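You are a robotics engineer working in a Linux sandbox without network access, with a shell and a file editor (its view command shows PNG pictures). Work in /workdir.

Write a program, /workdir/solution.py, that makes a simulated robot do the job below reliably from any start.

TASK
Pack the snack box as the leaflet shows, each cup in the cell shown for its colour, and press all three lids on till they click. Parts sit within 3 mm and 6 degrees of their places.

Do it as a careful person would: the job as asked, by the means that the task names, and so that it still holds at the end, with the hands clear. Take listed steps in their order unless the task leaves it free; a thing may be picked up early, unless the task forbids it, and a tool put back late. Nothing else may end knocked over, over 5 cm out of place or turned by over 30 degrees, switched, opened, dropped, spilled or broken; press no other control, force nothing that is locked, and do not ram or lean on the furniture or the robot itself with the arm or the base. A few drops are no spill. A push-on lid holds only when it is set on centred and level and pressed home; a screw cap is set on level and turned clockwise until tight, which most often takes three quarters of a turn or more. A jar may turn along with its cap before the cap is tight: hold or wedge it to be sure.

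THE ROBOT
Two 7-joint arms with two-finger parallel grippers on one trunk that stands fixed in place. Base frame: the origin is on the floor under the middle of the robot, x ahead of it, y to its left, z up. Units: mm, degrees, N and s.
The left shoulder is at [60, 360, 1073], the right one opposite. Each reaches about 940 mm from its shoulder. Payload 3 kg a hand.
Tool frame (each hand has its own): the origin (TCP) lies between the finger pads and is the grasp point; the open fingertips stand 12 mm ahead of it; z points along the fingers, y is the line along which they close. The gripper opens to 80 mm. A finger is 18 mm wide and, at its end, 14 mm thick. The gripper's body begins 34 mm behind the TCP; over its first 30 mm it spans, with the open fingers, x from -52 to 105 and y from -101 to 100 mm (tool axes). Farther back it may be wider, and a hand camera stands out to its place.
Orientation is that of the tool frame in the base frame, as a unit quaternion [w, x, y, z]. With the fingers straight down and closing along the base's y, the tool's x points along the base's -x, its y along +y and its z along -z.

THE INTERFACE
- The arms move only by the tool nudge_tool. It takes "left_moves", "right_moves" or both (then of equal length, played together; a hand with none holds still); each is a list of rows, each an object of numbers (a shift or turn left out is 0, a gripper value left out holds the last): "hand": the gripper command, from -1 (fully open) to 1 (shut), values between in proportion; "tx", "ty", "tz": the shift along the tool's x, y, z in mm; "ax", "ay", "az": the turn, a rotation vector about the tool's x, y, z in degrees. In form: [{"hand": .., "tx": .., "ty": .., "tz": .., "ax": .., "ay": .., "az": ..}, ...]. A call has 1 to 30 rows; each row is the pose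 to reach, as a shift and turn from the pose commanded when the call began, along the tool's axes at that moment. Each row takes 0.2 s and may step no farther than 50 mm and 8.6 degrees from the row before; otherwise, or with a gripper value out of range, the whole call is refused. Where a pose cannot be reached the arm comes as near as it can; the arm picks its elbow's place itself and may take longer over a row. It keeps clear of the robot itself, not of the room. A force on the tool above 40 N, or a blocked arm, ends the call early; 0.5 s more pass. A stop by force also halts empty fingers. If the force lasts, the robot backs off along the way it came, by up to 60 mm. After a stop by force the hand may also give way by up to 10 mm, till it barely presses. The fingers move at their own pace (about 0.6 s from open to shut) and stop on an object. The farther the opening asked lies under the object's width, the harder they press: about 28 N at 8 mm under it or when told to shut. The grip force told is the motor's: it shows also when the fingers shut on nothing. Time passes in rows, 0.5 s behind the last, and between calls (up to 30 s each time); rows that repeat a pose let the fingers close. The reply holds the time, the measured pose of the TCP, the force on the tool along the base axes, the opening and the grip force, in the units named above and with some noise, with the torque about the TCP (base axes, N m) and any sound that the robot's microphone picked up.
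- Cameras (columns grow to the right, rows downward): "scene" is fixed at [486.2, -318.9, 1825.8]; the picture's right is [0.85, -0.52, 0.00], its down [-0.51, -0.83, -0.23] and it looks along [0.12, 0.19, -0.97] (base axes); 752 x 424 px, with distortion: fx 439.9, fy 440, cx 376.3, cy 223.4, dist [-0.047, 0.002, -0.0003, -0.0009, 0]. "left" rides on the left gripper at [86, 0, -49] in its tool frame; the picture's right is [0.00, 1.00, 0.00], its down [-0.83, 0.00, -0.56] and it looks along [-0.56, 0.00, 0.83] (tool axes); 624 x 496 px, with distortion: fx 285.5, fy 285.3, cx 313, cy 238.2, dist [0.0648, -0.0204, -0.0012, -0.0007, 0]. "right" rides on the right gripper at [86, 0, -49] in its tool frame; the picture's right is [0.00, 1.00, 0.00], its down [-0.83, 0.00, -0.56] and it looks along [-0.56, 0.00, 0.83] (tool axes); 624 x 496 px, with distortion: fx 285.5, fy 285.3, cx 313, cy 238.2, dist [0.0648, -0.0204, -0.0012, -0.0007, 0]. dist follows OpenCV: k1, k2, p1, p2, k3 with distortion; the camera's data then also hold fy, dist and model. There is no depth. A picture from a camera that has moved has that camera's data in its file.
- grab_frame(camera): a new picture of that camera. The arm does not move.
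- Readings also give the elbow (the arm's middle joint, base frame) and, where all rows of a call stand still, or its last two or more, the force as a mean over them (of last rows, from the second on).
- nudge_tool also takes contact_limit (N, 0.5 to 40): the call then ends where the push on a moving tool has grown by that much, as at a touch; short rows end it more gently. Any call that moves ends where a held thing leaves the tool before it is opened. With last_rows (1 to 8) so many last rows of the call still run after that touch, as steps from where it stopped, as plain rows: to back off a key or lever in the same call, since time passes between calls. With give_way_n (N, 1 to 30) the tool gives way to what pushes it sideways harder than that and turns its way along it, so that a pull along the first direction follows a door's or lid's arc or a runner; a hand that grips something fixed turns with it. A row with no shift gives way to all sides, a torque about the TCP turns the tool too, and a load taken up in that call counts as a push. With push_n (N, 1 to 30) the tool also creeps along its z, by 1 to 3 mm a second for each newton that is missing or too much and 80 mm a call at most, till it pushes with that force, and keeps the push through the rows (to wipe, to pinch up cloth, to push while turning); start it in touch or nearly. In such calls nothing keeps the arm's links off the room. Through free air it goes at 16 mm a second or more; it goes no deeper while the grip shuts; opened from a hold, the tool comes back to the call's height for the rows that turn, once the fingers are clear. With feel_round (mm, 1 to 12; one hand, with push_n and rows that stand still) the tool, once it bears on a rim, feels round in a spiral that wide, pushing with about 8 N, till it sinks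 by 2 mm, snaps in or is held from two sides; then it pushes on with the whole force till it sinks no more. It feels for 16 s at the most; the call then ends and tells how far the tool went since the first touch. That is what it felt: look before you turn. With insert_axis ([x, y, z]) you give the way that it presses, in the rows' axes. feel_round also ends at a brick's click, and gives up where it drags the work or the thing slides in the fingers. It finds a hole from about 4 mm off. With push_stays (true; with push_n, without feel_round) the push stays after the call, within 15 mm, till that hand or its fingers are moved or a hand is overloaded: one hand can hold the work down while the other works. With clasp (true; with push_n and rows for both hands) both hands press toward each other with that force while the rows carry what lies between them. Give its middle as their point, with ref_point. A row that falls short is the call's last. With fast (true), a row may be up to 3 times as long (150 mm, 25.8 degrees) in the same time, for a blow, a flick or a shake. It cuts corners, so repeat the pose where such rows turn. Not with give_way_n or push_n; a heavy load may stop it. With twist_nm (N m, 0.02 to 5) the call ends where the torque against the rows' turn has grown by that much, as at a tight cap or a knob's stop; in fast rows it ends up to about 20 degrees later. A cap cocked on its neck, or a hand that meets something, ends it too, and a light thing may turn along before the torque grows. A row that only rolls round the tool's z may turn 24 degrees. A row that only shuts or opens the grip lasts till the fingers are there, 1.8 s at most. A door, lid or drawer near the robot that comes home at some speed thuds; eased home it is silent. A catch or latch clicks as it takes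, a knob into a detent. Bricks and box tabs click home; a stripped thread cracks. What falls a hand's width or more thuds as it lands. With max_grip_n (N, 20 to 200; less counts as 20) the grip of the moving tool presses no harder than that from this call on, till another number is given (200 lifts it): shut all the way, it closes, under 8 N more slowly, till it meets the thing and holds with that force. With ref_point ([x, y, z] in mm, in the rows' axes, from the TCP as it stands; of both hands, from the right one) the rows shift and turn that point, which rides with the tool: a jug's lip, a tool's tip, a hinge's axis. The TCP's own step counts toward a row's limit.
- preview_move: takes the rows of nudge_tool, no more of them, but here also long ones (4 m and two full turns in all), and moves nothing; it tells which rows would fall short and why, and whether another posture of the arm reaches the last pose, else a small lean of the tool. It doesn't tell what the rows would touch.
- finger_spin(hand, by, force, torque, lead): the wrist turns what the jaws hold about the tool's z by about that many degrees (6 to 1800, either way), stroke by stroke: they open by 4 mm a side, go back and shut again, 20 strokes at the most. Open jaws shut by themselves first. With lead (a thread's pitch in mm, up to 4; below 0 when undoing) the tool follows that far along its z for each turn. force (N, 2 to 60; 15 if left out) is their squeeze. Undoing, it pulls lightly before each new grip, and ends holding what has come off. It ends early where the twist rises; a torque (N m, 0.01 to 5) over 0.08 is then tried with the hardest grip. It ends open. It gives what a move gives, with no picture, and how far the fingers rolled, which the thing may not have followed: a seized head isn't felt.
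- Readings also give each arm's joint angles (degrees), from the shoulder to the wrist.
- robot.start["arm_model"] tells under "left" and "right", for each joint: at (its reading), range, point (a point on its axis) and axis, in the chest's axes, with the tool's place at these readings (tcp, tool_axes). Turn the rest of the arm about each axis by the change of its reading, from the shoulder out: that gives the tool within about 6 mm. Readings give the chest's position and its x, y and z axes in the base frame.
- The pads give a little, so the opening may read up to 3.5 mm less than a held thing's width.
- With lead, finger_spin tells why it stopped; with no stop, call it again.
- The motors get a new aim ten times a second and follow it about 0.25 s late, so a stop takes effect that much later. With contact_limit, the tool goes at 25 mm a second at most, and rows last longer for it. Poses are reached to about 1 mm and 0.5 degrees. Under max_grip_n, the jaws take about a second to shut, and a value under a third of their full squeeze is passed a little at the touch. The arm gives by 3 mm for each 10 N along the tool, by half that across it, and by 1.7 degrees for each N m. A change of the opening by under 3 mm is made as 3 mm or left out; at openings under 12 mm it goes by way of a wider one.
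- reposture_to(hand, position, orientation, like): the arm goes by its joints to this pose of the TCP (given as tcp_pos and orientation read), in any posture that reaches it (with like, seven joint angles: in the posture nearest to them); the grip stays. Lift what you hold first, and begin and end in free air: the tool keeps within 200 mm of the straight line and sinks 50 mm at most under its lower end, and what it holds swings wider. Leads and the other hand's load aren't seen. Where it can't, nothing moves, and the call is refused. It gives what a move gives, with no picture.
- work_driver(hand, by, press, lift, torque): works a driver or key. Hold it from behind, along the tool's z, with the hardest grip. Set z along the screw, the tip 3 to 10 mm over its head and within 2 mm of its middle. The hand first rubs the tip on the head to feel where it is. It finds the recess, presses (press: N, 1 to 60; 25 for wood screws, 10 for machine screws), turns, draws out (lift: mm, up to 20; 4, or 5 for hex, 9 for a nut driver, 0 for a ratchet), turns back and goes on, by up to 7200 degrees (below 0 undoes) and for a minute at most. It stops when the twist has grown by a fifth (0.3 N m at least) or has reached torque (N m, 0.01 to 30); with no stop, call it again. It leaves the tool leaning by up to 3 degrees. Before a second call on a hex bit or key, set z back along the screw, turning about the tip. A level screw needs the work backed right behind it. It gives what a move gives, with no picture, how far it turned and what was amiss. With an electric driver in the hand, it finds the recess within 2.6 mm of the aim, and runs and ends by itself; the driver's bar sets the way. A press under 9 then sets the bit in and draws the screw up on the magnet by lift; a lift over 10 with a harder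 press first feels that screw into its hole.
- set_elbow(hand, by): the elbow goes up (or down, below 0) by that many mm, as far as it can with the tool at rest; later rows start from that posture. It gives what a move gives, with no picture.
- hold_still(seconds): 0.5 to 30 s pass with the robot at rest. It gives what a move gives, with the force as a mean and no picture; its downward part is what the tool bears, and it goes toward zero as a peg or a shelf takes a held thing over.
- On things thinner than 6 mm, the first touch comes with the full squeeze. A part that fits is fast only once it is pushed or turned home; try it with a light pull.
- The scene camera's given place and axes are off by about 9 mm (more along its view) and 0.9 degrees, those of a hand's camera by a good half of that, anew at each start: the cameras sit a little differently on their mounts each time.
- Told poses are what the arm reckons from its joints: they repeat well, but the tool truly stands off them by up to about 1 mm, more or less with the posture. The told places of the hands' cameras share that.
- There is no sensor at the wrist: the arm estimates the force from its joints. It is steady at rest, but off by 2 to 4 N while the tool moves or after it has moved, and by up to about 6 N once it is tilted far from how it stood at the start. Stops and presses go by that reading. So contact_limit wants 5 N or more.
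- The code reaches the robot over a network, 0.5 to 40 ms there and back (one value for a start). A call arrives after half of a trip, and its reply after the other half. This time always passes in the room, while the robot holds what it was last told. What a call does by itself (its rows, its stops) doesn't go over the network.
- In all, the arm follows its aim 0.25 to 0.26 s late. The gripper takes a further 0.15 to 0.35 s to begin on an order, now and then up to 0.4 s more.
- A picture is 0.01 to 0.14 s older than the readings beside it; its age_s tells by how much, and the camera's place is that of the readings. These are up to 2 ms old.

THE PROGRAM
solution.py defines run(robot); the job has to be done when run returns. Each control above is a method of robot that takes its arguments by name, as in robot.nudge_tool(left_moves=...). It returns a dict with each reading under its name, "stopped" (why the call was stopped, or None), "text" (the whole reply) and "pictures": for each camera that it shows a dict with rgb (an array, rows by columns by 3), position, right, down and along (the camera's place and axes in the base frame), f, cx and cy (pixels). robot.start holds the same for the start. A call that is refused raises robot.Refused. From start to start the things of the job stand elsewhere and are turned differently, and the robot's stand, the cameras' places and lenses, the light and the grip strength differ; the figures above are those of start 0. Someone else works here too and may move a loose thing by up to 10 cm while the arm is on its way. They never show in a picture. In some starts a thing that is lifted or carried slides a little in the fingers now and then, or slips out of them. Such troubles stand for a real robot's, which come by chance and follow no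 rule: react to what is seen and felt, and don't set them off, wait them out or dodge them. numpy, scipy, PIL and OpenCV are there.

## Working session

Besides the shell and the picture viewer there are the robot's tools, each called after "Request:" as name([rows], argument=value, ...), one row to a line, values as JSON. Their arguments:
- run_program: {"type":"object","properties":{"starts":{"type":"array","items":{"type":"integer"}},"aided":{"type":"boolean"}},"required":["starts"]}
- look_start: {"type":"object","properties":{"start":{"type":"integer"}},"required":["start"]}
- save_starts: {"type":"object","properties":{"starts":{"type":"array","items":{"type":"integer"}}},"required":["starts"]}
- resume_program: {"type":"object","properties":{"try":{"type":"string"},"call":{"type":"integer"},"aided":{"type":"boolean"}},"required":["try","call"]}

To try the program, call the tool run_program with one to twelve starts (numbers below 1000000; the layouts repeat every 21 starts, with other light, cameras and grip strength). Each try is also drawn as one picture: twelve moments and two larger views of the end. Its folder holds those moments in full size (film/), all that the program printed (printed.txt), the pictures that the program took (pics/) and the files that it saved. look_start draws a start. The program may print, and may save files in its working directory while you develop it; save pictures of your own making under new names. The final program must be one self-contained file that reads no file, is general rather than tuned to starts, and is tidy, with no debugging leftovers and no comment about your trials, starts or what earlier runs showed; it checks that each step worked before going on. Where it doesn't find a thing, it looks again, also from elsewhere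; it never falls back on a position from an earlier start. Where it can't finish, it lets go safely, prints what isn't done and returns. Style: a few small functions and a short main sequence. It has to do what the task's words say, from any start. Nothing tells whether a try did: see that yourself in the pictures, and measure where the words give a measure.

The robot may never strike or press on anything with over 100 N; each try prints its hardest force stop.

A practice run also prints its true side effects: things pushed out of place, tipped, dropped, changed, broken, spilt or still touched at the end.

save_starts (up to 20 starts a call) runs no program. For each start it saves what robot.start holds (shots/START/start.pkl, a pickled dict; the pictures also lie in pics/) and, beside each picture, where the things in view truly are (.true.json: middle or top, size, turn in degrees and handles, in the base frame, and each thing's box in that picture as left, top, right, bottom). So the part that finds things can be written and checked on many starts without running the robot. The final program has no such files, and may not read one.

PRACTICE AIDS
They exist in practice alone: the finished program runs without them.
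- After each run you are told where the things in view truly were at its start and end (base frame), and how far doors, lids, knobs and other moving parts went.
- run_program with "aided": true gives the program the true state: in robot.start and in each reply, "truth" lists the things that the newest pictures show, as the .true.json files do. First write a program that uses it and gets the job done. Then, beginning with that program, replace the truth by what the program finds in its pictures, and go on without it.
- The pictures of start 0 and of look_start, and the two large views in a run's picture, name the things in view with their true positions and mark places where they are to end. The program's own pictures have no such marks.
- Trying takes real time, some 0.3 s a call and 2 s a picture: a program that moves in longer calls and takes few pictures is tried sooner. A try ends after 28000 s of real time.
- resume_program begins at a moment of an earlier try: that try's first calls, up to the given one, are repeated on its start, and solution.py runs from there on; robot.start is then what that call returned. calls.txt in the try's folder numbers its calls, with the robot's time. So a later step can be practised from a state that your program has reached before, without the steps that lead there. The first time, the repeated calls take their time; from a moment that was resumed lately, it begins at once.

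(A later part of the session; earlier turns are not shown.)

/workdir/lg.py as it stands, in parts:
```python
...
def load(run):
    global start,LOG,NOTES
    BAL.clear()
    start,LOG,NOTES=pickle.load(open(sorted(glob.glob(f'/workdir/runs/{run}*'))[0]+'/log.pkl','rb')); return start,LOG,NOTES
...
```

Request:
run_program(starts=[108,109,110,111,112,113,114,115,116,117,118,119])

```text
start 108: the program ran to its end; ended at 685 s after 408 calls; force stops 0; side effects: none; picture: runs/040_start108/film.png
truly, at the start (base frame, mm): snack box middle [604.0, 59.0, 767.0], turned -179.0 degrees; cooling block middle [453.0, 443.0, 758.0], turned -90.0 degrees; cooling block middle [453.0, 355.0, 758.0], turned -90.0 degrees; cooling block middle [391.0, 221.0, 757.0], turned -13.0 degrees; short divider middle [440.0, -168.0, 772.0], turned 4.0 degrees; short divider middle [443.0, -207.0, 772.0], turned 4.0 degrees; long divider middle [477.0, -125.0, 762.0], turned 4.0 degrees; pepper cup middle [498.0, -349.0, 770.0], turned -86.0 degrees; cucumber cup middle [409.0, -272.0, 770.0], turned -86.0 degrees; cheese cup middle [493.0, -266.0, 770.0], turned -86.0 degrees; olive cup middle [414.0, -355.0, 770.0], turned -86.0 degrees; hummus pot middle [564.0, -192.0, 770.0], turned -98.0 degrees; hummus pot middle [572.0, -294.0, 770.0], turned -130.0 degrees; dip lid middle [709.0, -256.0, 752.0], turned 169.0 degrees; dip lid middle [669.0, -338.0, 754.0], turned -86.0 degrees; snack box lid middle [625.0, 355.0, 778.0], turned -90.0 degrees
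truly, at the end (base frame, mm): snack box middle [605.0, 57.0, 767.0], turned -178.0 degrees; cooling block middle [539.0, 56.0, 754.0], turned -178.0 degrees; cooling block middle [605.0, 58.0, 754.0], turned -178.0 degrees; cooling block middle [671.0, 59.0, 754.0], turned 2.0 degrees; short divider middle [572.0, 56.0, 768.0], turned 92.0 degrees; short divider middle [639.0, 58.0, 768.0], turned 92.0 degrees; long divider middle [605.0, 57.0, 778.0], turned 2.0 degrees; pepper cup middle [672.0, 93.0, 786.0], turned -99.0 degrees; cucumber cup middle [540.0, 22.0, 786.0], turned -120.0 degrees; cheese cup middle [538.0, 89.0, 786.0], turned -120.0 degrees; olive cup middle [672.0, 26.0, 786.0], turned -99.0 degrees; hummus pot middle [606.0, 23.0, 786.0], turned -111.0 degrees; hummus pot middle [604.0, 91.0, 786.0], turned -142.0 degrees; dip lid middle [606.0, 23.0, 806.0], turned -164.0 degrees; dip lid middle [604.0, 91.0, 806.0], turned -90.0 degrees; snack box lid middle [606.0, 57.0, 815.0], turned 2.0 degrees
The box is packed and all three lids have clicked.

start 109: the program ran to its end; ended at 767 s after 463 calls; force stops 0; side effects: none; picture: runs/040_start109/film.png
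truly, at the start (base frame, mm): snack box middle [639.0, 77.0, 767.0], turned -72.0 degrees; cooling block middle [522.0, 455.0, 758.0], turned -87.0 degrees; cooling block middle [553.0, 358.0, 758.0], turned -92.0 degrees; cooling block middle [550.0, 270.0, 758.0], turned -92.0 degrees; short divider middle [545.0, -147.0, 772.0], turned 1.0 degrees; short divider middle [545.0, -187.0, 772.0], turned 1.0 degrees; long divider middle [584.0, -107.0, 762.0], turned 1.0 degrees; pepper cup middle [594.0, -332.0, 770.0], turned -89.0 degrees; cucumber cup middle [659.0, -171.0, 770.0], turned -179.0 degrees; cheese cup middle [592.0, -249.0, 770.0], turned -89.0 degrees; olive cup middle [510.0, -333.0, 770.0], turned -89.0 degrees; hummus pot middle [676.0, -247.0, 770.0], turned -89.0 degrees; hummus pot middle [684.0, -348.0, 770.0], turned 55.0 degrees; dip lid middle [760.0, -226.0, 754.0], turned 53.0 degrees; dip lid middle [765.0, -329.0, 754.0], turned -89.0 degrees; snack box lid middle [725.0, 352.0, 778.0], turned -92.0 degrees
truly, at the end (base frame, mm): snack box middle [641.0, 78.0, 767.0], turned -72.0 degrees; cooling block middle [662.0, 16.0, 754.0], turned -71.0 degrees; cooling block middle [642.0, 79.0, 754.0], turned -71.0 degrees; cooling block middle [619.0, 140.0, 754.0], turned -72.0 degrees; short divider middle [651.0, 48.0, 768.0], turned 18.0 degrees; short divider middle [631.0, 110.0, 768.0], turned 18.0 degrees; long divider middle [641.0, 79.0, 778.0], turned 108.0 degrees; pepper cup middle [590.0, 131.0, 786.0], turned -76.0 degrees; cucumber cup middle [693.0, 26.0, 786.0], turned -175.0 degrees; cheese cup middle [631.0, 4.0, 786.0], turned -86.0 degrees; olive cup middle [652.0, 151.0, 786.0], turned 175.0 degrees; hummus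 pot middle [673.0, 89.0, 786.0], turned -85.0 degrees; hummus pot middle [609.0, 68.0, 786.0], turned 69.0 degrees; dip lid middle [674.0, 89.0, 806.0], turned 56.0 degrees; dip lid middle [610.0, 68.0, 806.0], turned -76.0 degrees; snack box lid middle [641.0, 78.0, 815.0], turned -71.0 degrees
The box is packed and all three lids have clicked.

start 110: the program ran to its end; ended at 858 s after 508 calls; force stops 0; side effects: none; picture: runs/040_start110/film.png
truly, at the start (base frame, mm): snack box middle [722.0, 107.0, 767.0], turned 178.0 degrees; cooling block middle [673.0, 461.0, 758.0], turned -97.0 degrees; cooling block middle [663.0, 374.0, 758.0], turned -97.0 degrees; cooling block middle [652.0, 287.0, 758.0], turned -97.0 degrees; short divider middle [653.0, -162.0, 772.0], turned 0.0 degrees; short divider middle [654.0, -202.0, 772.0], turned 0.0 degrees; long divider middle [693.0, -122.0, 762.0], turned 0.0 degrees; pepper cup middle [700.0, -347.0, 770.0], turned -90.0 degrees; cucumber cup middle [585.0, -252.0, 770.0], turned -140.0 degrees; cheese cup middle [780.0, -269.0, 770.0], turned 31.0 degrees; olive cup middle [616.0, -347.0, 770.0], turned -90.0 degrees; hummus pot middle [778.0, -174.0, 770.0], turned -68.0 degrees; hummus pot middle [784.0, -346.0, 770.0], turned -90.0 degrees; dip lid middle [876.0, -37.0, 746.0], turned 110.0 degrees; dip lid middle [872.0, -346.0, 754.0], turned -90.0 degrees; snack box lid middle [833.0, 353.0, 778.0], turned -97.0 degrees
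truly, at the end (base frame, mm): snack box middle [665.0, 1.0, 767.0], turned 178.0 degrees; cooling block middle [731.0, -2.0, 754.0], turned 178.0 degrees; cooling block middle [665.0, 1.0, 754.0], turned 178.0 degrees; cooling block middle [597.0, 4.0, 754.0], turned 178.0 degrees; short divider middle [698.0, 0.0, 768.0], turned 88.0 degrees; short divider middle [632.0, 2.0, 768.0], turned 88.0 degrees; long divider middle [665.0, 1.0, 778.0], turned -2.0 degrees; pepper cup middle [598.0, -30.0, 786.0], turned -97.0 degrees; cucumber cup middle [732.0, 31.0, 786.0], turned -157.0 degrees; cheese cup middle [731.0, -35.0, 786.0], turned 24.0 degrees; olive cup middle [600.0, 36.0, 786.0], turned -96.0 degrees; hummus pot middle [663.0, -33.0, 786.0], turned -97.0 degrees; dip lid middle [666.0, 35.0, 806.0], turned -137.0 degrees; dip lid middle [663.0, -33.0, 805.0], turned 173.0 degrees; snack box lid middle [665.0, 0.0, 815.0], turned -2.0 degrees; snack box lid board middle [754.0, 363.0, 744.0], turned -97.0 degrees
cooling block: it is no longer where it was
The box is packed and all three lids have clicked.

start 111: the program ran to its end; ended at 837 s after 503 calls; force stops 0; side effects: none; picture: runs/040_start111/film.png
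truly, at the start (base frame, mm): snack box middle [805.0, -48.0, 767.0], turned 17.0 degrees; cooling block middle [645.0, 348.0, 758.0], turned 80.0 degrees; cooling block middle [653.0, 255.0, 758.0], turned -90.0 degrees; cooling block middle [665.0, 151.0, 758.0], turned -59.0 degrees; short divider middle [657.0, -246.0, 772.0], turned -1.0 degrees; short divider middle [657.0, -286.0, 772.0], turned -1.0 degrees; long divider middle [698.0, -207.0, 762.0], turned -1.0 degrees; pepper cup middle [699.0, -432.0, 770.0], turned -91.0 degrees; cucumber cup middle [596.0, -351.0, 770.0], turned 79.0 degrees; cheese cup middle [791.0, -268.0, 770.0], turned 143.0 degrees; olive cup middle [615.0, -430.0, 770.0], turned -91.0 degrees; hummus pot middle [785.0, -351.0, 770.0], turned -91.0 degrees; hummus pot middle [705.0, -353.0, 770.0], turned -115.0 degrees; dip lid middle [871.0, -414.0, 754.0], turned 101.0 degrees; dip lid middle [785.0, -427.0, 754.0], turned -169.0 degrees; snack box lid middle [825.0, 255.0, 778.0], turned -90.0 degrees
truly, at the end (base frame, mm): snack box middle [672.0, 3.0, 767.0], turned 16.0 degrees; cooling block middle [609.0, -16.0, 754.0], turned 16.0 degrees; cooling block middle [673.0, 3.0, 754.0], turned -164.0 degrees; cooling block middle [735.0, 22.0, 754.0], turned 17.0 degrees; short divider middle [640.0, -7.0, 768.0], turned 107.0 degrees; short divider middle [703.0, 12.0, 768.0], turned 106.0 degrees; long divider middle [672.0, 2.0, 778.0], turned 16.0 degrees; pepper cup middle [726.0, 53.0, 786.0], turned -66.0 degrees; cucumber cup middle [618.0, -48.0, 786.0], turned 90.0 degrees; cheese cup middle [599.0, 16.0, 786.0], turned 169.0 degrees; olive cup middle [745.0, -11.0, 786.0], turned -62.0 degrees; hummus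 pot middle [662.0, 34.0, 786.0], turned -79.0 degrees; hummus pot middle [680.0, -29.0, 786.0], turned -103.0 degrees; dip lid middle [662.0, 34.0, 805.0], turned 33.0 degrees; dip lid middle [680.0, -29.0, 805.0], turned -148.0 degrees; snack box lid middle [672.0, 3.0, 815.0], turned 16.0 degrees
olive cup: it is no longer where it was
cheese cup: it slipped out of the right hand
The box is packed and all three lids have clicked.

start 112: the program ran to its end; ended at 814 s after 494 calls; force stops 0; side effects: none; picture: runs/040_start112/film.png
truly, at the start (base frame, mm): snack box middle [732.0, -69.0, 767.0], turned -166.0 degrees; cooling block middle [644.0, 336.0, 758.0], turned -87.0 degrees; cooling block middle [608.0, 254.0, 758.0], turned -86.0 degrees; cooling block middle [667.0, 125.0, 758.0], turned -178.0 degrees; short divider middle [660.0, -245.0, 772.0], turned 0.0 degrees; short divider middle [660.0, -285.0, 772.0], turned 0.0 degrees; long divider middle [700.0, -205.0, 762.0], turned 0.0 degrees; pepper cup middle [706.0, -430.0, 770.0], turned -90.0 degrees; cucumber cup middle [622.0, -347.0, 770.0], turned -90.0 degrees; cheese cup middle [706.0, -347.0, 770.0], turned -90.0 degrees; olive cup middle [595.0, -433.0, 770.0], turned -34.0 degrees; hummus pot middle [802.0, -324.0, 770.0], turned -165.0 degrees; hummus pot middle [821.0, -438.0, 770.0], turned -159.0 degrees; dip lid middle [937.0, -333.0, 751.0], turned 120.0 degrees; dip lid middle [926.0, -434.0, 752.0], turned 176.0 degrees; snack box lid middle [821.0, 258.0, 778.0], turned -87.0 degrees
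truly, at the end (base frame, mm): snack box middle [663.0, -34.0, 767.0], turned -166.0 degrees; cooling block middle [599.0, -49.0, 754.0], turned -167.0 degrees; cooling block middle [664.0, -34.0, 754.0], turned -167.0 degrees; cooling block middle [728.0, -18.0, 754.0], turned -166.0 degrees; short divider middle [632.0, -42.0, 768.0], turned 103.0 degrees; short divider middle [695.0, -26.0, 768.0], turned 104.0 degrees; long divider middle [664.0, -34.0, 778.0], turned 14.0 degrees; pepper cup middle [720.0, 14.0, 786.0], turned -71.0 degrees; cucumber cup middle [608.0, -82.0, 786.0], turned -81.0 degrees; cheese cup middle [592.0, -17.0, 786.0], turned -81.0 degrees; olive cup middle [735.0, -51.0, 786.0], turned -16.0 degrees; hummus pot middle [670.0, -66.0, 786.0], turned -156.0 degrees; hummus pot middle [655.0, -2.0, 786.0], turned -140.0 degrees; dip lid middle [670.0, -66.0, 805.0], turned -88.0 degrees; dip lid middle [655.0, -2.0, 805.0], turned -36.0 degrees; snack box lid middle [663.0, -34.0, 814.0], turned 14.0 degrees
cooling block: it is no longer where it was
The box is packed and all three lids have clicked.

start 113: the program ran to its end; ended at 884 s after 532 calls; force stops 0; side effects: none; picture: runs/040_start113/film.png
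truly, at the start (base frame, mm): snack box middle [716.0, 8.0, 767.0], turned 6.0 degrees; cooling block middle [585.0, 388.0, 758.0], turned -114.0 degrees; cooling block middle [601.0, 292.0, 758.0], turned -90.0 degrees; cooling block middle [585.0, 173.0, 758.0], turned 45.0 degrees; short divider middle [610.0, -195.0, 772.0], turned 0.0 degrees; short divider middle [610.0, -235.0, 772.0], turned 0.0 degrees; long divider middle [650.0, -155.0, 762.0], turned 0.0 degrees; pepper cup middle [629.0, -395.0, 770.0], turned 118.0 degrees; cucumber cup middle [522.0, -300.0, 767.0], turned -6.0 degrees; cheese cup middle [656.0, -297.0, 770.0], turned -90.0 degrees; olive cup middle [770.0, -208.0, 770.0], turned -130.0 degrees; hummus pot middle [740.0, -297.0, 770.0], turned -90.0 degrees; hummus pot middle [740.0, -380.0, 770.0], turned -90.0 degrees; dip lid middle [862.0, -303.0, 754.0], turned -179.0 degrees; dip lid middle [828.0, -380.0, 754.0], turned -90.0 degrees; snack box lid middle [773.0, 292.0, 778.0], turned -90.0 degrees
truly, at the end (base frame, mm): snack box middle [665.0, 8.0, 767.0], turned 6.0 degrees; cooling block middle [598.0, 0.0, 754.0], turned -174.0 degrees; cooling block middle [665.0, 10.0, 754.0], turned -174.0 degrees; cooling block middle [729.0, 16.0, 754.0], turned 6.0 degrees; short divider middle [631.0, 4.0, 768.0], turned 96.0 degrees; short divider middle [698.0, 12.0, 768.0], turned 96.0 degrees; long divider middle [664.0, 8.0, 778.0], turned 7.0 degrees; pepper cup middle [728.0, 49.0, 786.0], turned 129.0 degrees; cucumber cup middle [602.0, -32.0, 786.0], turned 46.0 degrees; cheese cup middle [595.0, 33.0, 786.0], turned -88.0 degrees; olive cup middle [734.0, -17.0, 786.0], turned -139.0 degrees; hummus pot middle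 [668.0, -24.0, 786.0], turned -88.0 degrees; hummus pot middle [661.0, 40.0, 786.0], turned -78.0 degrees; dip lid middle [668.0, -24.0, 805.0], turned 43.0 degrees; dip lid middle [661.0, 40.0, 805.0], turned -78.0 degrees; snack box lid middle [665.0, 8.0, 815.0], turned 7.0 degrees
cooling block: it slipped out of the left hand
cooling block: it slipped out of the left hand
long divider: it slipped out of the right hand
The box is packed and all three lids have clicked.

start 114: the program ran to its end; ended at 779 s after 467 calls; force stops 0; side effects: none; picture: runs/040_start114/film.png
truly, at the start (base frame, mm): snack box middle [677.0, -29.0, 767.0], turned -56.0 degrees; cooling block middle [508.0, 372.0, 758.0], turned -23.0 degrees; cooling block middle [553.0, 255.0, 758.0], turned -90.0 degrees; cooling block middle [496.0, 137.0, 758.0], turned -11.0 degrees; short divider middle [560.0, -245.0, 772.0], turned 0.0 degrees; short divider middle [560.0, -285.0, 772.0], turned 0.0 degrees; long divider middle [600.0, -205.0, 762.0], turned 0.0 degrees; pepper cup middle [643.0, -444.0, 770.0], turned 138.0 degrees; cucumber cup middle [522.0, -347.0, 770.0], turned -90.0 degrees; cheese cup middle [666.0, -362.0, 770.0], turned -179.0 degrees; olive cup middle [501.0, -450.0, 770.0], turned -47.0 degrees; hummus pot middle [702.0, -260.0, 770.0], turned -19.0 degrees; hummus pot middle [746.0, -426.0, 770.0], turned 90.0 degrees; dip lid middle [814.0, -344.0, 754.0], turned -98.0 degrees; dip lid middle [824.0, -453.0, 751.0], turned -30.0 degrees; snack box lid middle [725.0, 255.0, 778.0], turned -90.0 degrees
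truly, at the end (base frame, mm): snack box middle [650.0, -22.0, 767.0], turned -56.0 degrees; cooling block middle [688.0, -77.0, 754.0], turned -56.0 degrees; cooling block middle [650.0, -22.0, 754.0], turned -56.0 degrees; cooling block middle [612.0, 33.0, 754.0], turned 124.0 degrees; short divider middle [668.0, -49.0, 768.0], turned 34.0 degrees; short divider middle [631.0, 6.0, 768.0], turned 34.0 degrees; long divider middle [649.0, -22.0, 778.0], turned -56.0 degrees; pepper cup middle [585.0, 15.0, 786.0], turned 178.0 degrees; cucumber cup middle [713.0, -58.0, 786.0], turned -131.0 degrees; cheese cup middle [658.0, -94.0, 786.0], turned 130.0 degrees; olive cup middle [640.0, 52.0, 786.0], turned 42.0 degrees; hummus pot middle [678.0, -3.0, 786.0], turned -81.0 degrees; hummus pot middle [621.0, -40.0, 786.0], turned 38.0 degrees; dip lid middle [678.0, -3.0, 805.0], turned -160.0 degrees; dip lid middle [622.0, -40.0, 806.0], turned 168.0 degrees; snack box lid middle [650.0, -22.0, 815.0], turned -56.0 degrees
The box is packed and all three lids have clicked.

start 115: the program ran to its end; ended at 780 s after 467 calls; force stops 0; side effects: none; picture: runs/040_start115/film.png
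truly, at the start (base frame, mm): snack box middle [674.0, 60.0, 767.0], turned -96.0 degrees; cooling block middle [569.0, 422.0, 758.0], turned -89.0 degrees; cooling block middle [570.0, 334.0, 758.0], turned -89.0 degrees; cooling block middle [571.0, 246.0, 758.0], turned -89.0 degrees; short divider middle [557.0, -165.0, 772.0], turned 2.0 degrees; short divider middle [558.0, -205.0, 772.0], turned 2.0 degrees; long divider middle [595.0, -123.0, 762.0], turned 2.0 degrees; pepper cup middle [592.0, -351.0, 770.0], turned 11.0 degrees; cucumber cup middle [523.0, -268.0, 770.0], turned -88.0 degrees; cheese cup middle [607.0, -265.0, 770.0], turned -88.0 degrees; olive cup middle [480.0, -351.0, 768.0], turned 57.0 degrees; hummus pot middle [702.0, -273.0, 770.0], turned -179.0 degrees; hummus pot middle [694.0, -345.0, 770.0], turned -88.0 degrees; dip lid middle [778.0, -259.0, 754.0], turned -88.0 degrees; dip lid middle [781.0, -342.0, 754.0], turned -88.0 degrees; snack box lid middle [742.0, 336.0, 778.0], turned -89.0 degrees
truly, at the end (base frame, mm): snack box middle [639.0, 46.0, 767.0], turned -96.0 degrees; cooling block middle [632.0, -20.0, 754.0], turned -96.0 degrees; cooling block middle [639.0, 47.0, 754.0], turned -96.0 degrees; cooling block middle [645.0, 113.0, 754.0], turned -96.0 degrees; short divider middle [637.0, 13.0, 768.0], turned -6.0 degrees; short divider middle [643.0, 79.0, 768.0], turned -5.0 degrees; long divider middle [640.0, 46.0, 778.0], turned 84.0 degrees; pepper cup middle [612.0, 116.0, 786.0], turned 1.0 degrees; cucumber cup middle [666.0, -24.0, 786.0], turned -99.0 degrees; cheese cup middle [599.0, -16.0, 786.0], turned -99.0 degrees; olive cup middle [680.0, 109.0, 786.0], turned 5.0 degrees; hummus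 pot middle [672.0, 42.0, 786.0], turned 170.0 degrees; hummus pot middle [606.0, 49.0, 786.0], turned -98.0 degrees; dip lid middle [672.0, 42.0, 805.0], turned -98.0 degrees; dip lid middle [606.0, 49.0, 805.0], turned -99.0 degrees; snack box lid middle [640.0, 46.0, 815.0], turned -96.0 degrees
The box is packed and all three lids have clicked.

start 116: the program ran to its end; ended at 786 s after 476 calls; force stops 0; side effects: none; picture: runs/040_start116/film.png
truly, at the start (base frame, mm): snack box middle [702.0, 63.0, 767.0], turned 82.0 degrees; cooling block middle [630.0, 432.0, 758.0], turned -95.0 degrees; cooling block middle [623.0, 344.0, 758.0], turned -95.0 degrees; cooling block middle [616.0, 256.0, 758.0], turned -95.0 degrees; short divider middle [617.0, -150.0, 772.0], turned 1.0 degrees; short divider middle [618.0, -190.0, 772.0], turned 1.0 degrees; long divider middle [656.0, -109.0, 762.0], turned 1.0 degrees; pepper cup middle [668.0, -333.0, 770.0], turned -89.0 degrees; cucumber cup middle [582.0, -252.0, 770.0], turned -89.0 degrees; cheese cup middle [666.0, -250.0, 770.0], turned -89.0 degrees; olive cup middle [584.0, -335.0, 770.0], turned -89.0 degrees; hummus pot middle [750.0, -248.0, 770.0], turned -89.0 degrees; hummus pot middle [752.0, -331.0, 770.0], turned -89.0 degrees; dip lid middle [832.0, -232.0, 754.0], turned 61.0 degrees; dip lid middle [875.0, -337.0, 752.0], turned 4.0 degrees; snack box lid middle [795.0, 330.0, 778.0], turned -95.0 degrees
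truly, at the end (base frame, mm): snack box middle [647.0, 31.0, 767.0], turned 82.0 degrees; cooling block middle [637.0, -35.0, 754.0], turned -98.0 degrees; cooling block middle [646.0, 31.0, 754.0], turned -98.0 degrees; cooling block middle [655.0, 97.0, 754.0], turned -97.0 degrees; short divider middle [643.0, -2.0, 768.0], turned -8.0 degrees; short divider middle [652.0, 64.0, 768.0], turned -8.0 degrees; long divider middle [647.0, 31.0, 778.0], turned -98.0 degrees; pepper cup middle [624.0, 100.0, 786.0], turned -101.0 degrees; cucumber cup middle [671.0, -39.0, 786.0], turned -111.0 degrees; cheese cup middle [606.0, -31.0, 786.0], turned -111.0 degrees; olive cup middle [689.0, 92.0, 786.0], turned -111.0 degrees; hummus pot middle [680.0, 27.0, 786.0], turned -101.0 degrees; hummus pot middle [615.0, 35.0, 786.0], turned -120.0 degrees; dip lid middle [680.0, 27.0, 806.0], turned 48.0 degrees; dip lid middle [615.0, 35.0, 805.0], turned -117.0 degrees; snack box lid middle [647.0, 31.0, 815.0], turned -98.0 degrees
hummus pot: it slipped out of the right hand
The box is packed and all three lids have clicked.

start 117: the program ran to its end; ended at 854 s after 538 calls; force stops 0; side effects: none; picture: runs/040_start117/film.png
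truly, at the start (base frame, mm): snack box middle [518.0, 10.0, 767.0], turned 111.0 degrees; cooling block middle [421.0, 396.0, 758.0], turned -90.0 degrees; cooling block middle [421.0, 308.0, 758.0], turned -90.0 degrees; cooling block middle [421.0, 220.0, 758.0], turned -90.0 degrees; short divider middle [410.0, -195.0, 772.0], turned 0.0 degrees; short divider middle [410.0, -235.0, 772.0], turned 0.0 degrees; long divider middle [450.0, -155.0, 762.0], turned 0.0 degrees; pepper cup middle [461.0, -399.0, 770.0], turned -55.0 degrees; cucumber cup middle [364.0, -288.0, 770.0], turned -85.0 degrees; cheese cup middle [528.0, -213.0, 770.0], turned -70.0 degrees; olive cup middle [357.0, -395.0, 770.0], turned -28.0 degrees; hummus pot middle [527.0, -307.0, 770.0], turned 167.0 degrees; hummus pot middle [540.0, -380.0, 770.0], turned -90.0 degrees; dip lid middle [663.0, -297.0, 754.0], turned -12.0 degrees; dip lid middle [646.0, -398.0, 753.0], turned -101.0 degrees; snack box lid middle [593.0, 307.0, 778.0], turned -90.0 degrees
truly, at the end (base frame, mm): snack box middle [523.0, 12.0, 767.0], turned 111.0 degrees; cooling block middle [547.0, -50.0, 754.0], turned -69.0 degrees; cooling block middle [524.0, 13.0, 754.0], turned -69.0 degrees; cooling block middle [499.0, 74.0, 754.0], turned -69.0 degrees; short divider middle [535.0, -18.0, 768.0], turned 21.0 degrees; short divider middle [511.0, 43.0, 768.0], turned 21.0 degrees; long divider middle [523.0, 13.0, 778.0], turned 111.0 degrees; pepper cup middle [468.0, 63.0, 786.0], turned -29.0 degrees; cucumber cup middle [578.0, -39.0, 786.0], turned -70.0 degrees; cheese cup middle [515.0, -60.0, 786.0], turned -74.0 degrees; olive cup middle [531.0, 85.0, 786.0], turned -33.0 degrees;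 hummus pot middle [554.0, 24.0, 786.0], turned -98.0 degrees; hummus pot middle [492.0, 0.0, 786.0], turned -79.0 degrees; dip lid middle [554.0, 24.0, 805.0], turned 4.0 degrees; dip lid middle [492.0, 0.0, 805.0], turned 66.0 degrees; snack box lid middle [523.0, 12.0, 815.0], turned -69.0 degrees
cooling block: it slipped out of the left hand
olive cup: it slipped out of the right hand
hummus pot: it slipped out of the right hand
The box is packed and all three lids have clicked.

start 118: the program ran to its end; ended at 813 s after 469 calls; force stops 0; side effects: none; picture: runs/040_start118/film.png
truly, at the start (base frame, mm): snack box middle [719.0, -65.0, 767.0], turned -12.0 degrees; cooling block middle [656.0, 335.0, 758.0], turned -89.0 degrees; cooling block middle [659.0, 247.0, 758.0], turned -89.0 degrees; cooling block middle [661.0, 159.0, 758.0], turned -89.0 degrees; short divider middle [643.0, -265.0, 772.0], turned 2.0 degrees; short divider middle [644.0, -305.0, 772.0], turned 2.0 degrees; long divider middle [681.0, -224.0, 762.0], turned 2.0 degrees; pepper cup middle [784.0, -280.0, 770.0], turned -73.0 degrees; cucumber cup middle [608.0, -368.0, 770.0], turned -88.0 degrees; cheese cup middle [707.0, -366.0, 770.0], turned -88.0 degrees; olive cup middle [610.0, -451.0, 770.0], turned -88.0 degrees; hummus pot middle [694.0, -448.0, 770.0], turned 104.0 degrees; hummus pot middle [778.0, -446.0, 770.0], turned -88.0 degrees; dip lid middle [901.0, -338.0, 754.0], turned -178.0 degrees; dip lid middle [854.0, -469.0, 754.0], turned 16.0 degrees; snack box lid middle [831.0, 251.0, 778.0], turned -89.0 degrees
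truly, at the end (base frame, mm): snack box middle [667.0, 0.0, 767.0], turned -12.0 degrees; cooling block middle [732.0, -13.0, 754.0], turned 168.0 degrees; cooling block middle [667.0, 2.0, 754.0], turned 168.0 degrees; cooling block middle [601.0, 15.0, 754.0], turned 167.0 degrees; short divider middle [700.0, -7.0, 768.0], turned 78.0 degrees; short divider middle [635.0, 7.0, 768.0], turned 78.0 degrees; long divider middle [667.0, 0.0, 778.0], turned -12.0 degrees; pepper cup middle [596.0, -18.0, 786.0], turned -91.0 degrees; cucumber cup middle [740.0, 19.0, 786.0], turned -95.0 degrees; cheese cup middle [726.0, -46.0, 786.0], turned -96.0 degrees; olive cup middle [610.0, 47.0, 786.0], turned -96.0 degrees; hummus pot middle [660.0, -32.0, 786.0], turned -84.0 degrees; dip lid middle [674.0, 33.0, 805.0], turned -45.0 degrees; dip lid middle [660.0, -31.0, 806.0], turned -71.0 degrees; snack box lid middle [667.0, 0.0, 815.0], turned -12.0 degrees; snack box cup board middle [735.0, -342.0, 749.0], turned -88.0 degrees
hummus pot: it is no longer where it was
The box is packed and all three lids have clicked.

start 119: the program ran to its end; ended at 746 s after 454 calls; force stops 0; side effects: none; picture: runs/040_start119/film.png
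truly, at the start (base frame, mm): snack box middle [672.0, 53.0, 767.0], turned -72.0 degrees; cooling block middle [624.0, 447.0, 758.0], turned -96.0 degrees; cooling block middle [612.0, 370.0, 758.0], turned -99.0 degrees; cooling block middle [599.0, 283.0, 758.0], turned -99.0 degrees; short divider middle [612.0, -151.0, 772.0], turned -2.0 degrees; short divider middle [611.0, -191.0, 772.0], turned -2.0 degrees; long divider middle [654.0, -113.0, 762.0], turned -2.0 degrees; pepper cup middle [741.0, -177.0, 770.0], turned 38.0 degrees; cucumber cup middle [571.0, -252.0, 770.0], turned -92.0 degrees; cheese cup middle [655.0, -255.0, 770.0], turned -92.0 degrees; olive cup middle [582.0, -354.0, 770.0], turned -108.0 degrees; hummus pot middle [739.0, -258.0, 770.0], turned -92.0 degrees; hummus pot middle [689.0, -338.0, 770.0], turned 180.0 degrees; dip lid middle [826.0, -260.0, 754.0], turned -92.0 degrees; dip lid middle [836.0, -347.0, 754.0], turned -118.0 degrees; snack box lid middle [782.0, 345.0, 778.0], turned -99.0 degrees
truly, at the end (base frame, mm): snack box middle [661.0, 44.0, 767.0], turned -72.0 degrees; cooling block middle [680.0, -19.0, 754.0], turned -72.0 degrees; cooling block middle [660.0, 45.0, 754.0], turned -72.0 degrees; cooling block middle [640.0, 108.0, 754.0], turned -72.0 degrees; short divider middle [670.0, 12.0, 768.0], turned 17.0 degrees; short divider middle [651.0, 75.0, 768.0], turned 18.0 degrees; long divider middle [660.0, 44.0, 778.0], turned 107.0 degrees; pepper cup middle [609.0, 96.0, 786.0], turned 40.0 degrees; cucumber cup middle [712.0, -10.0, 786.0], turned -89.0 degrees; cheese cup middle [649.0, -30.0, 786.0], turned -89.0 degrees; olive cup middle [672.0, 116.0, 786.0], turned -96.0 degrees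; hummus pot middle [693.0, 55.0, 786.0], turned -79.0 degrees; hummus pot middle [630.0, 34.0, 786.0], turned -167.0 degrees; dip lid middle [693.0, 54.0, 806.0], turned -80.0 degrees; dip lid middle [630.0, 34.0, 805.0], turned -106.0 degrees; snack box lid middle [661.0, 44.0, 815.0], turned -73.0 degrees
The box is packed and all three lids have clicked.
```

```bash
cd /workdir && cat tol.py; ls runs/040_start108 runs/040_start108/film | head -40
```

```text
# each line: start | box x y yaw | blocks | shorts | long | pepper | cucumber | cheese | olive | pots | dip lids | lid
import sys,numpy as np
S=[[(-66.3,0),(0,0),(66.3,0)],[(33,0),(-33,0)],[(0,0)],[(-66.3,-33.3)],[(66.3,33.3)],[(66.3,-33.3)],[(-66.3,33.3)],[(0,33.3),(0,-33.3)],[(0,33.3),(0,-33.3)],[(0,0)]]
N='block short long pepper cucumber cheese olive pot dip lid'.split()
for line in sys.stdin:
    s,b,*g=line.split('|'); x,y,a=map(float,b.split()); best=None
    for flip in (0,180):
        c,sn=np.cos(np.radians(a+flip)),np.sin(np.radians(a+flip)); e=[]
        for n,slots,t in zip(N,S,g):
            for p in np.array(t.split(),float).reshape(-1,2)-(x,y):
                q=np.array([c*p[0]+sn*p[1],-sn*p[0]+c*p[1]]); e.append((round(float(min(np.linalg.norm(q-k) for k in slots)),1),n))
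        if best is None or max(e)<max(best): best=e
    print(s,len(best),'parts, worst',sorted(best)[::-1][:2])
runs/040_start108:
calls.txt
film
film.png
pics
printed.txt
solution.py

runs/040_start108/film:
00_0s.png
01_26s.png
02_54s.png
03_92s.png
04_130s.png
05_165s.png
06_210s.png
07_263s.png
08_332s.png
09_456s.png
10_567s.png
11_685s.png
```

View /workdir/runs/040_start113/film.png

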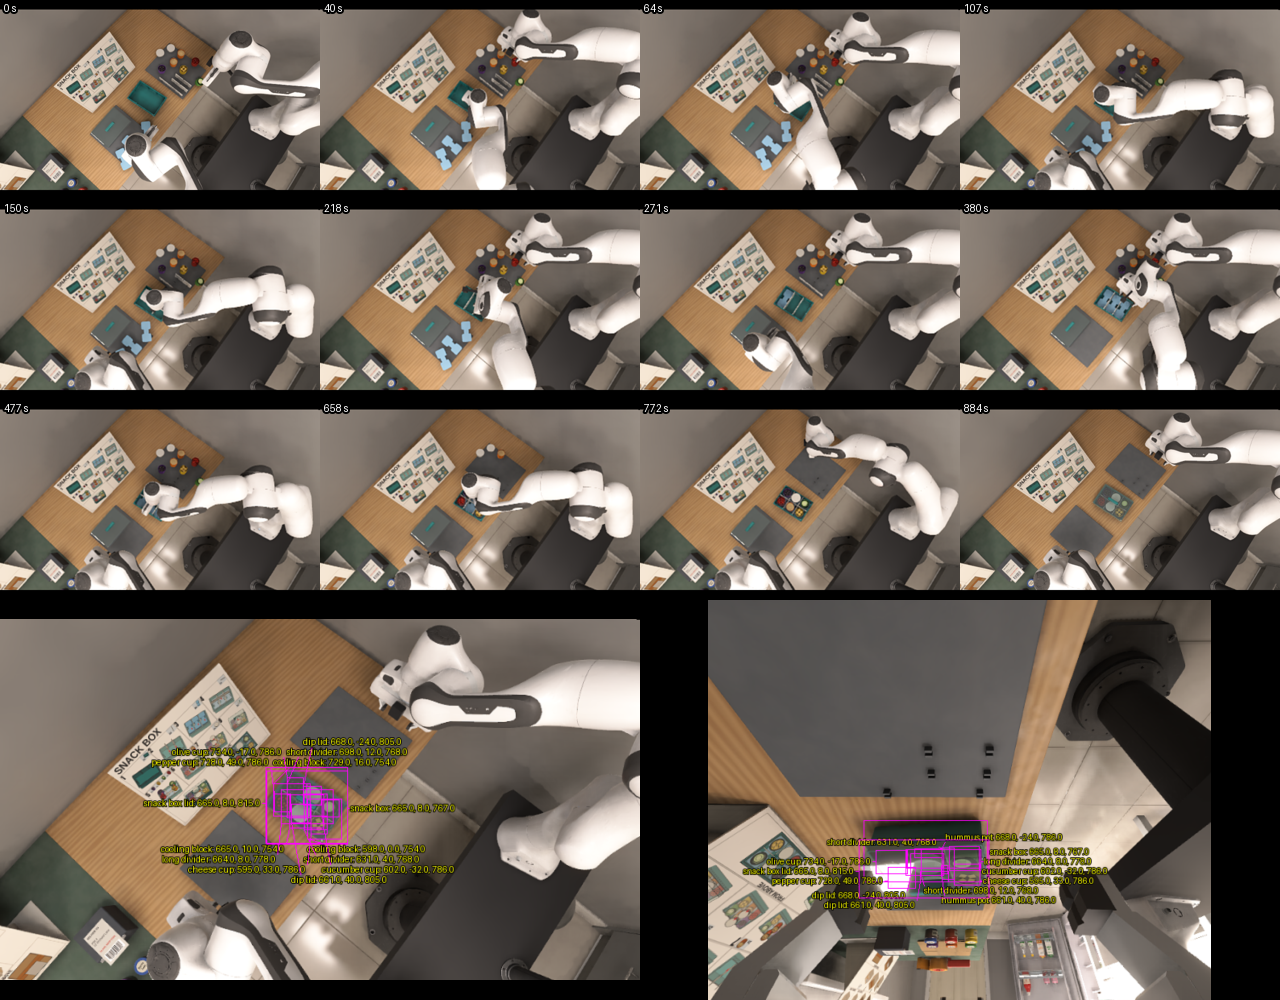

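```bash
cd /workdir && python3 tol.py <<'E'
108|605 57 -178|539 56 605 58 671 59|572 56 639 58|605 57|672 93|540 22|538 89|672 26|606 23 604 91|606 23 604 91|606 57
109|641 78 -72|662 16 642 79 619 140|651 48 631 110|641 79|590 131|693 26|631 4|652 151|673 89 609 68|674 89 610 68|641 78
110|665 1 178|731 -2 665 1 597 4|698 0 632 2|665 1|598 -30|732 31|731 -35|600 36|663 -33|666 35 663 -33|665 0
111|672 3 16|609 -16 673 3 735 22|640 -7 703 12|672 2|726 53|618 -48|599 16|745 -11|662 34 680 -29|662 34 680 -29|672 3
112|663 -34 -166|599 -49 664 -34 728 -18|632 -42 695 -26|664 -34|720 14|608 -82|592 -17|735 -51|670 -66 655 -2|670 -66 655 -2|663 -34
113|665 8 6|598 0 665 10 729 16|631 4 698 12|664 8|728 49|602 -32|595 33|734 -17|668 -24 661 40|668 -24 661 40|665 8
114|650 -22 -56|688 -77 650 -22 612 33|668 -49 631 6|649 -22|585 15|713 -58|658 -94|640 52|678 -3 621 -40|678 -3 622 -40|650 -22
115|639 46 -96|632 -20 639 47 645 113|637 13 643 79|640 46|612 116|666 -24|599 -16|680 109|672 42 606 49|672 42 606 49|640 46
116|647 31 82|637 -35 646 31 655 97|643 -2 652 64|647 31|624 100|671 -39|606 -31|689 92|680 27 615 35|680 27 615 35|647 31
117|523 12 111|547 -50 524 13 499 74|535 -18 511 43|523 13|468 63|578 -39|515 -60|531 85|554 24 492 0|554 24 492 0|523 12
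118|667 0 -12|732 -13 667 2 601 15|700 -7 635 7|667 0|596 -18|740 19|726 -46|610 47|660 -32|674 33 660 -31|667 0
119|661 44 -72|680 -19 660 45 640 108|670 12 651 75|660 44|609 96|712 -10|649 -30|672 116|693 55 630 34|693 54 630 34|661 44
E
cat runs/040_start1{10,18}/printed.txt | head -20; grep -h -i "hardest" runs/040_*/printed.txt | head
```

```text
108 15 parts, worst [(1.9, 'pepper'), (1.3, 'block')]
109 15 parts, worst [(1.8, 'block'), (1.5, 'dip')]
110 14 parts, worst [(1.9, 'block'), (1.1, 'pot')]
111 15 parts, worst [(1.3, 'pot'), (1.3, 'dip')]
112 15 parts, worst [(1.6, 'cheese'), (1.3, 'cucumber')]
113 15 parts, worst [(2.2, 'block'), (2.0, 'block')]
114 15 parts, worst [(2.2, 'cheese'), (1.7, 'cucumber')]
115 15 parts, worst [(1.5, 'short'), (1.4, 'block')]
116 15 parts, worst [(1.6, 'cheese'), (1.5, 'pepper')]
117 15 parts, worst [(1.9, 'cheese'), (1.4, 'block')]
118 14 parts, worst [(2.0, 'block'), (1.7, 'block')]
119 15 parts, worst [(1.7, 'cucumber'), (1.5, 'block')]
cooling block: it is no longer where it was
The box is packed and all three lids have clicked.
hummus pot: it is no longer where it was
The box is packed and all three lids have clicked.
```

```bash
cd /workdir && ls runs/040_start110/pics | tail -5; python3 - <<'E'
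from PIL import Image
import glob
ims=[]
for s in (110,118):
    f=sorted(glob.glob(f'runs/040_start{s}/pics/*.png'))
    for p in f[-7:-1:2]+f[-1:]:
        ims.append(Image.open(p).convert('RGB').resize((416,330)))
W=Image.new('RGB',(416*4,330*2))
for i,im in enumerate(ims): W.paste(im,(416*(i%4),330*(i//4)))
W.save('tmp/out.png')
E
```

```text
536_left.png
545_right.json
545_right.png
558_left.json
558_left.png
```

View /workdir/tmp/out.png

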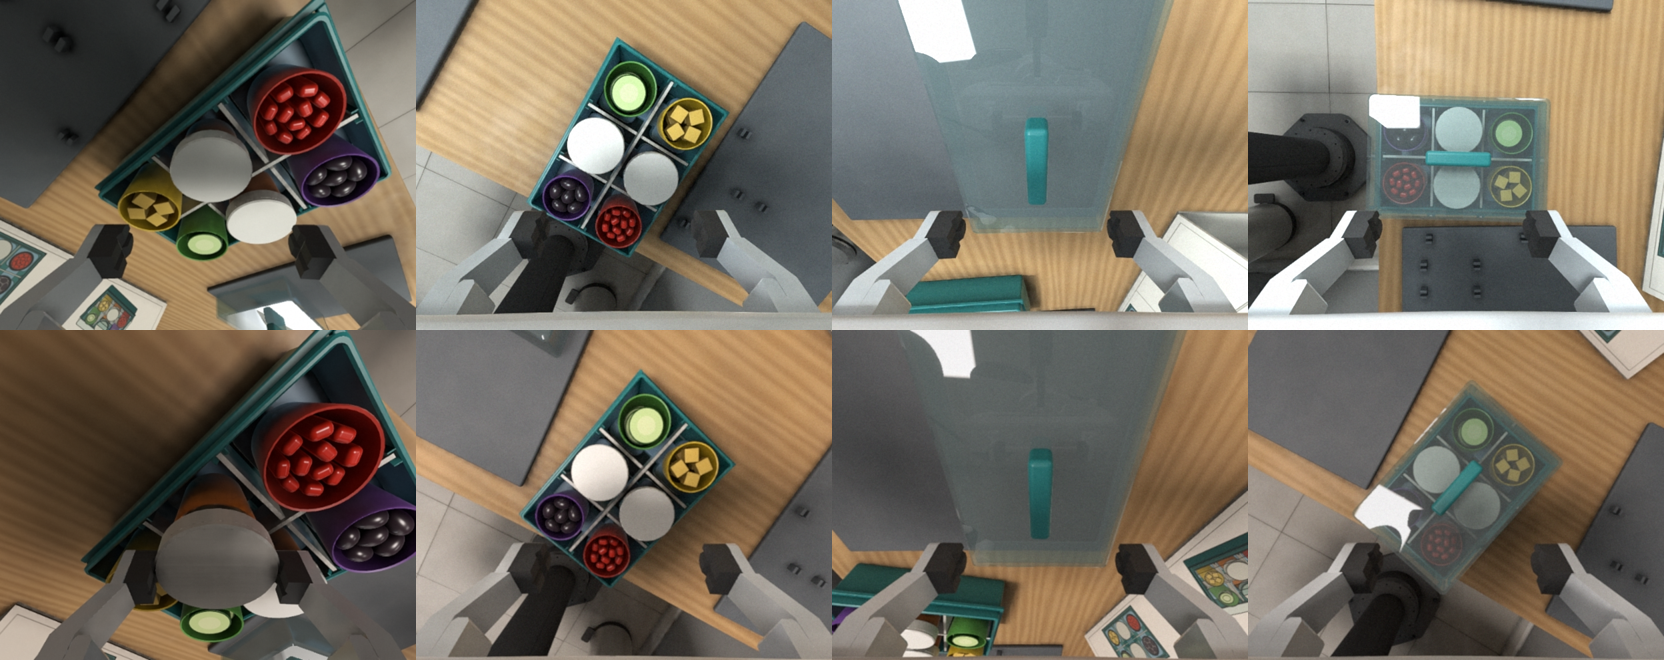

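```bash
cd /workdir && ls shots | head -30 | tr '\n' ' '; ls shots/0 shots/0/pics; python3 - <<'E'
import json,glob
f=glob.glob('shots/0/pics/*scene.true.json')[0]
d=json.load(open(f)); 
print(type(d), list(d)[:10] if isinstance(d,dict) else len(d))
t=d['things'] if isinstance(d,dict) else d
for x in t: print({k:x[k] for k in x if k in('name','centre','yaw','size')})
E
```

```text
0 1 10 11 12 13 14 15 16 17 18 19 2 3 4 5 6 7 8 9 shots/0:
pics
start.pkl

shots/0/pics:
000_left.json
000_left.png
000_left.true.json
000_right.json
000_right.png
000_right.true.json
000_scene.json
000_scene.png
000_scene.true.json
<class 'dict'> ['time_s', 'things']
{'name': 'snack box', 'centre': [687.0, -25.0, 767.0], 'size': [214.0, 148.0, 54.0], 'yaw': 174.0}
{'name': 'cooling block', 'centre': [591.0, 368.0, 758.0], 'size': [58.0, 126.0, 20.0], 'yaw': -136.0}
{'name': 'cooling block', 'centre': [619.0, 245.0, 758.0], 'size': [58.0, 126.0, 20.0], 'yaw': -99.0}
{'name': 'cooling block', 'centre': [606.0, 158.0, 758.0], 'size': [58.0, 126.0, 20.0], 'yaw': -99.0}
{'name': 'short divider', 'centre': [630.0, -246.0, 772.0], 'size': [130.0, 3.0, 48.0], 'yaw': -1.0}
{'name': 'short divider', 'centre': [630.0, -286.0, 772.0], 'size': [130.0, 3.0, 48.0], 'yaw': -1.0}
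{'name': 'long divider', 'centre': [671.0, -206.0, 762.0], 'size': [196.0, 3.0, 28.0], 'yaw': -1.0}
{'name': 'pepper cup', 'centre': [685.0, -454.0, 770.0], 'size': [52.0, 52.0, 44.0], 'yaw': 17.0}
{'name': 'cucumber cup', 'centre': [544.0, -344.0, 768.0], 'size': [52.0, 52.0, 44.0], 'yaw': -172.0}
{'name': 'cheese cup', 'centre': [675.0, -349.0, 770.0], 'size': [52.0, 52.0, 44.0], 'yaw': -91.0}
{'name': 'olive cup', 'centre': [590.0, -431.0, 770.0], 'size': [52.0, 52.0, 44.0], 'yaw': -91.0}
{'name': 'hummus pot', 'centre': [768.0, -334.0, 770.0], 'size': [52.0, 52.0, 44.0], 'yaw': -94.0}
{'name': 'hummus pot', 'centre': [758.0, -433.0, 770.0], 'size': [52.0, 52.0, 44.0], 'yaw': -91.0}
{'name': 'dip lid', 'centre': [846.0, -351.0, 754.0], 'size': [58.0, 58.0, 12.0], 'yaw': -91.0}
{'name': 'dip lid', 'centre': [845.0, -434.0, 754.0], 'size': [58.0, 58.0, 12.0], 'yaw': -91.0}
{'name': 'snack box lid', 'centre': [789.0, 218.0, 778.0], 'size': [213.0, 147.0, 60.0], 'yaw': -99.0}
```

```bash
cd /workdir && cat > t45.py <<'E'
import pickle,numpy as np,cv2,json
from PIL import Image
tiles=[]
for s in range(20):
    st=pickle.load(open(f'shots/{s}/start.pkl','rb')); p=st['pictures']['scene']
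    t=json.load(open(f'shots/{s}/pics/000_scene.true.json'))['things']
    far=max(x['centre'][0] for x in t); y0=np.mean([x['centre'][1] for x in t if 'lid' in x['name'] and 'box' in x['name']] or [300])-300
    X,Y=np.meshgrid(np.linspace(far+400,far-20,280),np.linspace(y0+320,y0-320,420),indexing='ij')
    P=np.dstack([X,Y,np.full(X.shape,750.)]).reshape(-1,3)
    R=np.array([p['right'],p['down'],p['along']]); c=(P-p['position'])@R.T
    K=np.array([[p['f'],0,p['cx']],[0,p.get('fy',p['f']),p['cy']],[0,0,1]])
    uv=cv2.projectPoints(c,np.zeros(3),np.zeros(3),K,np.array(p.get('dist',[0]*5),float))[0].reshape(*X.shape,2).astype(np.float32)
    tiles.append(cv2.remap(p['rgb'],uv,None,cv2.INTER_CUBIC))
Image.fromarray(np.vstack([np.hstack(tiles[k:k+4]) for k in range(0,20,4)])).save('tmp/out.png')
E
python3 t45.py
```

```text
(no output)
```

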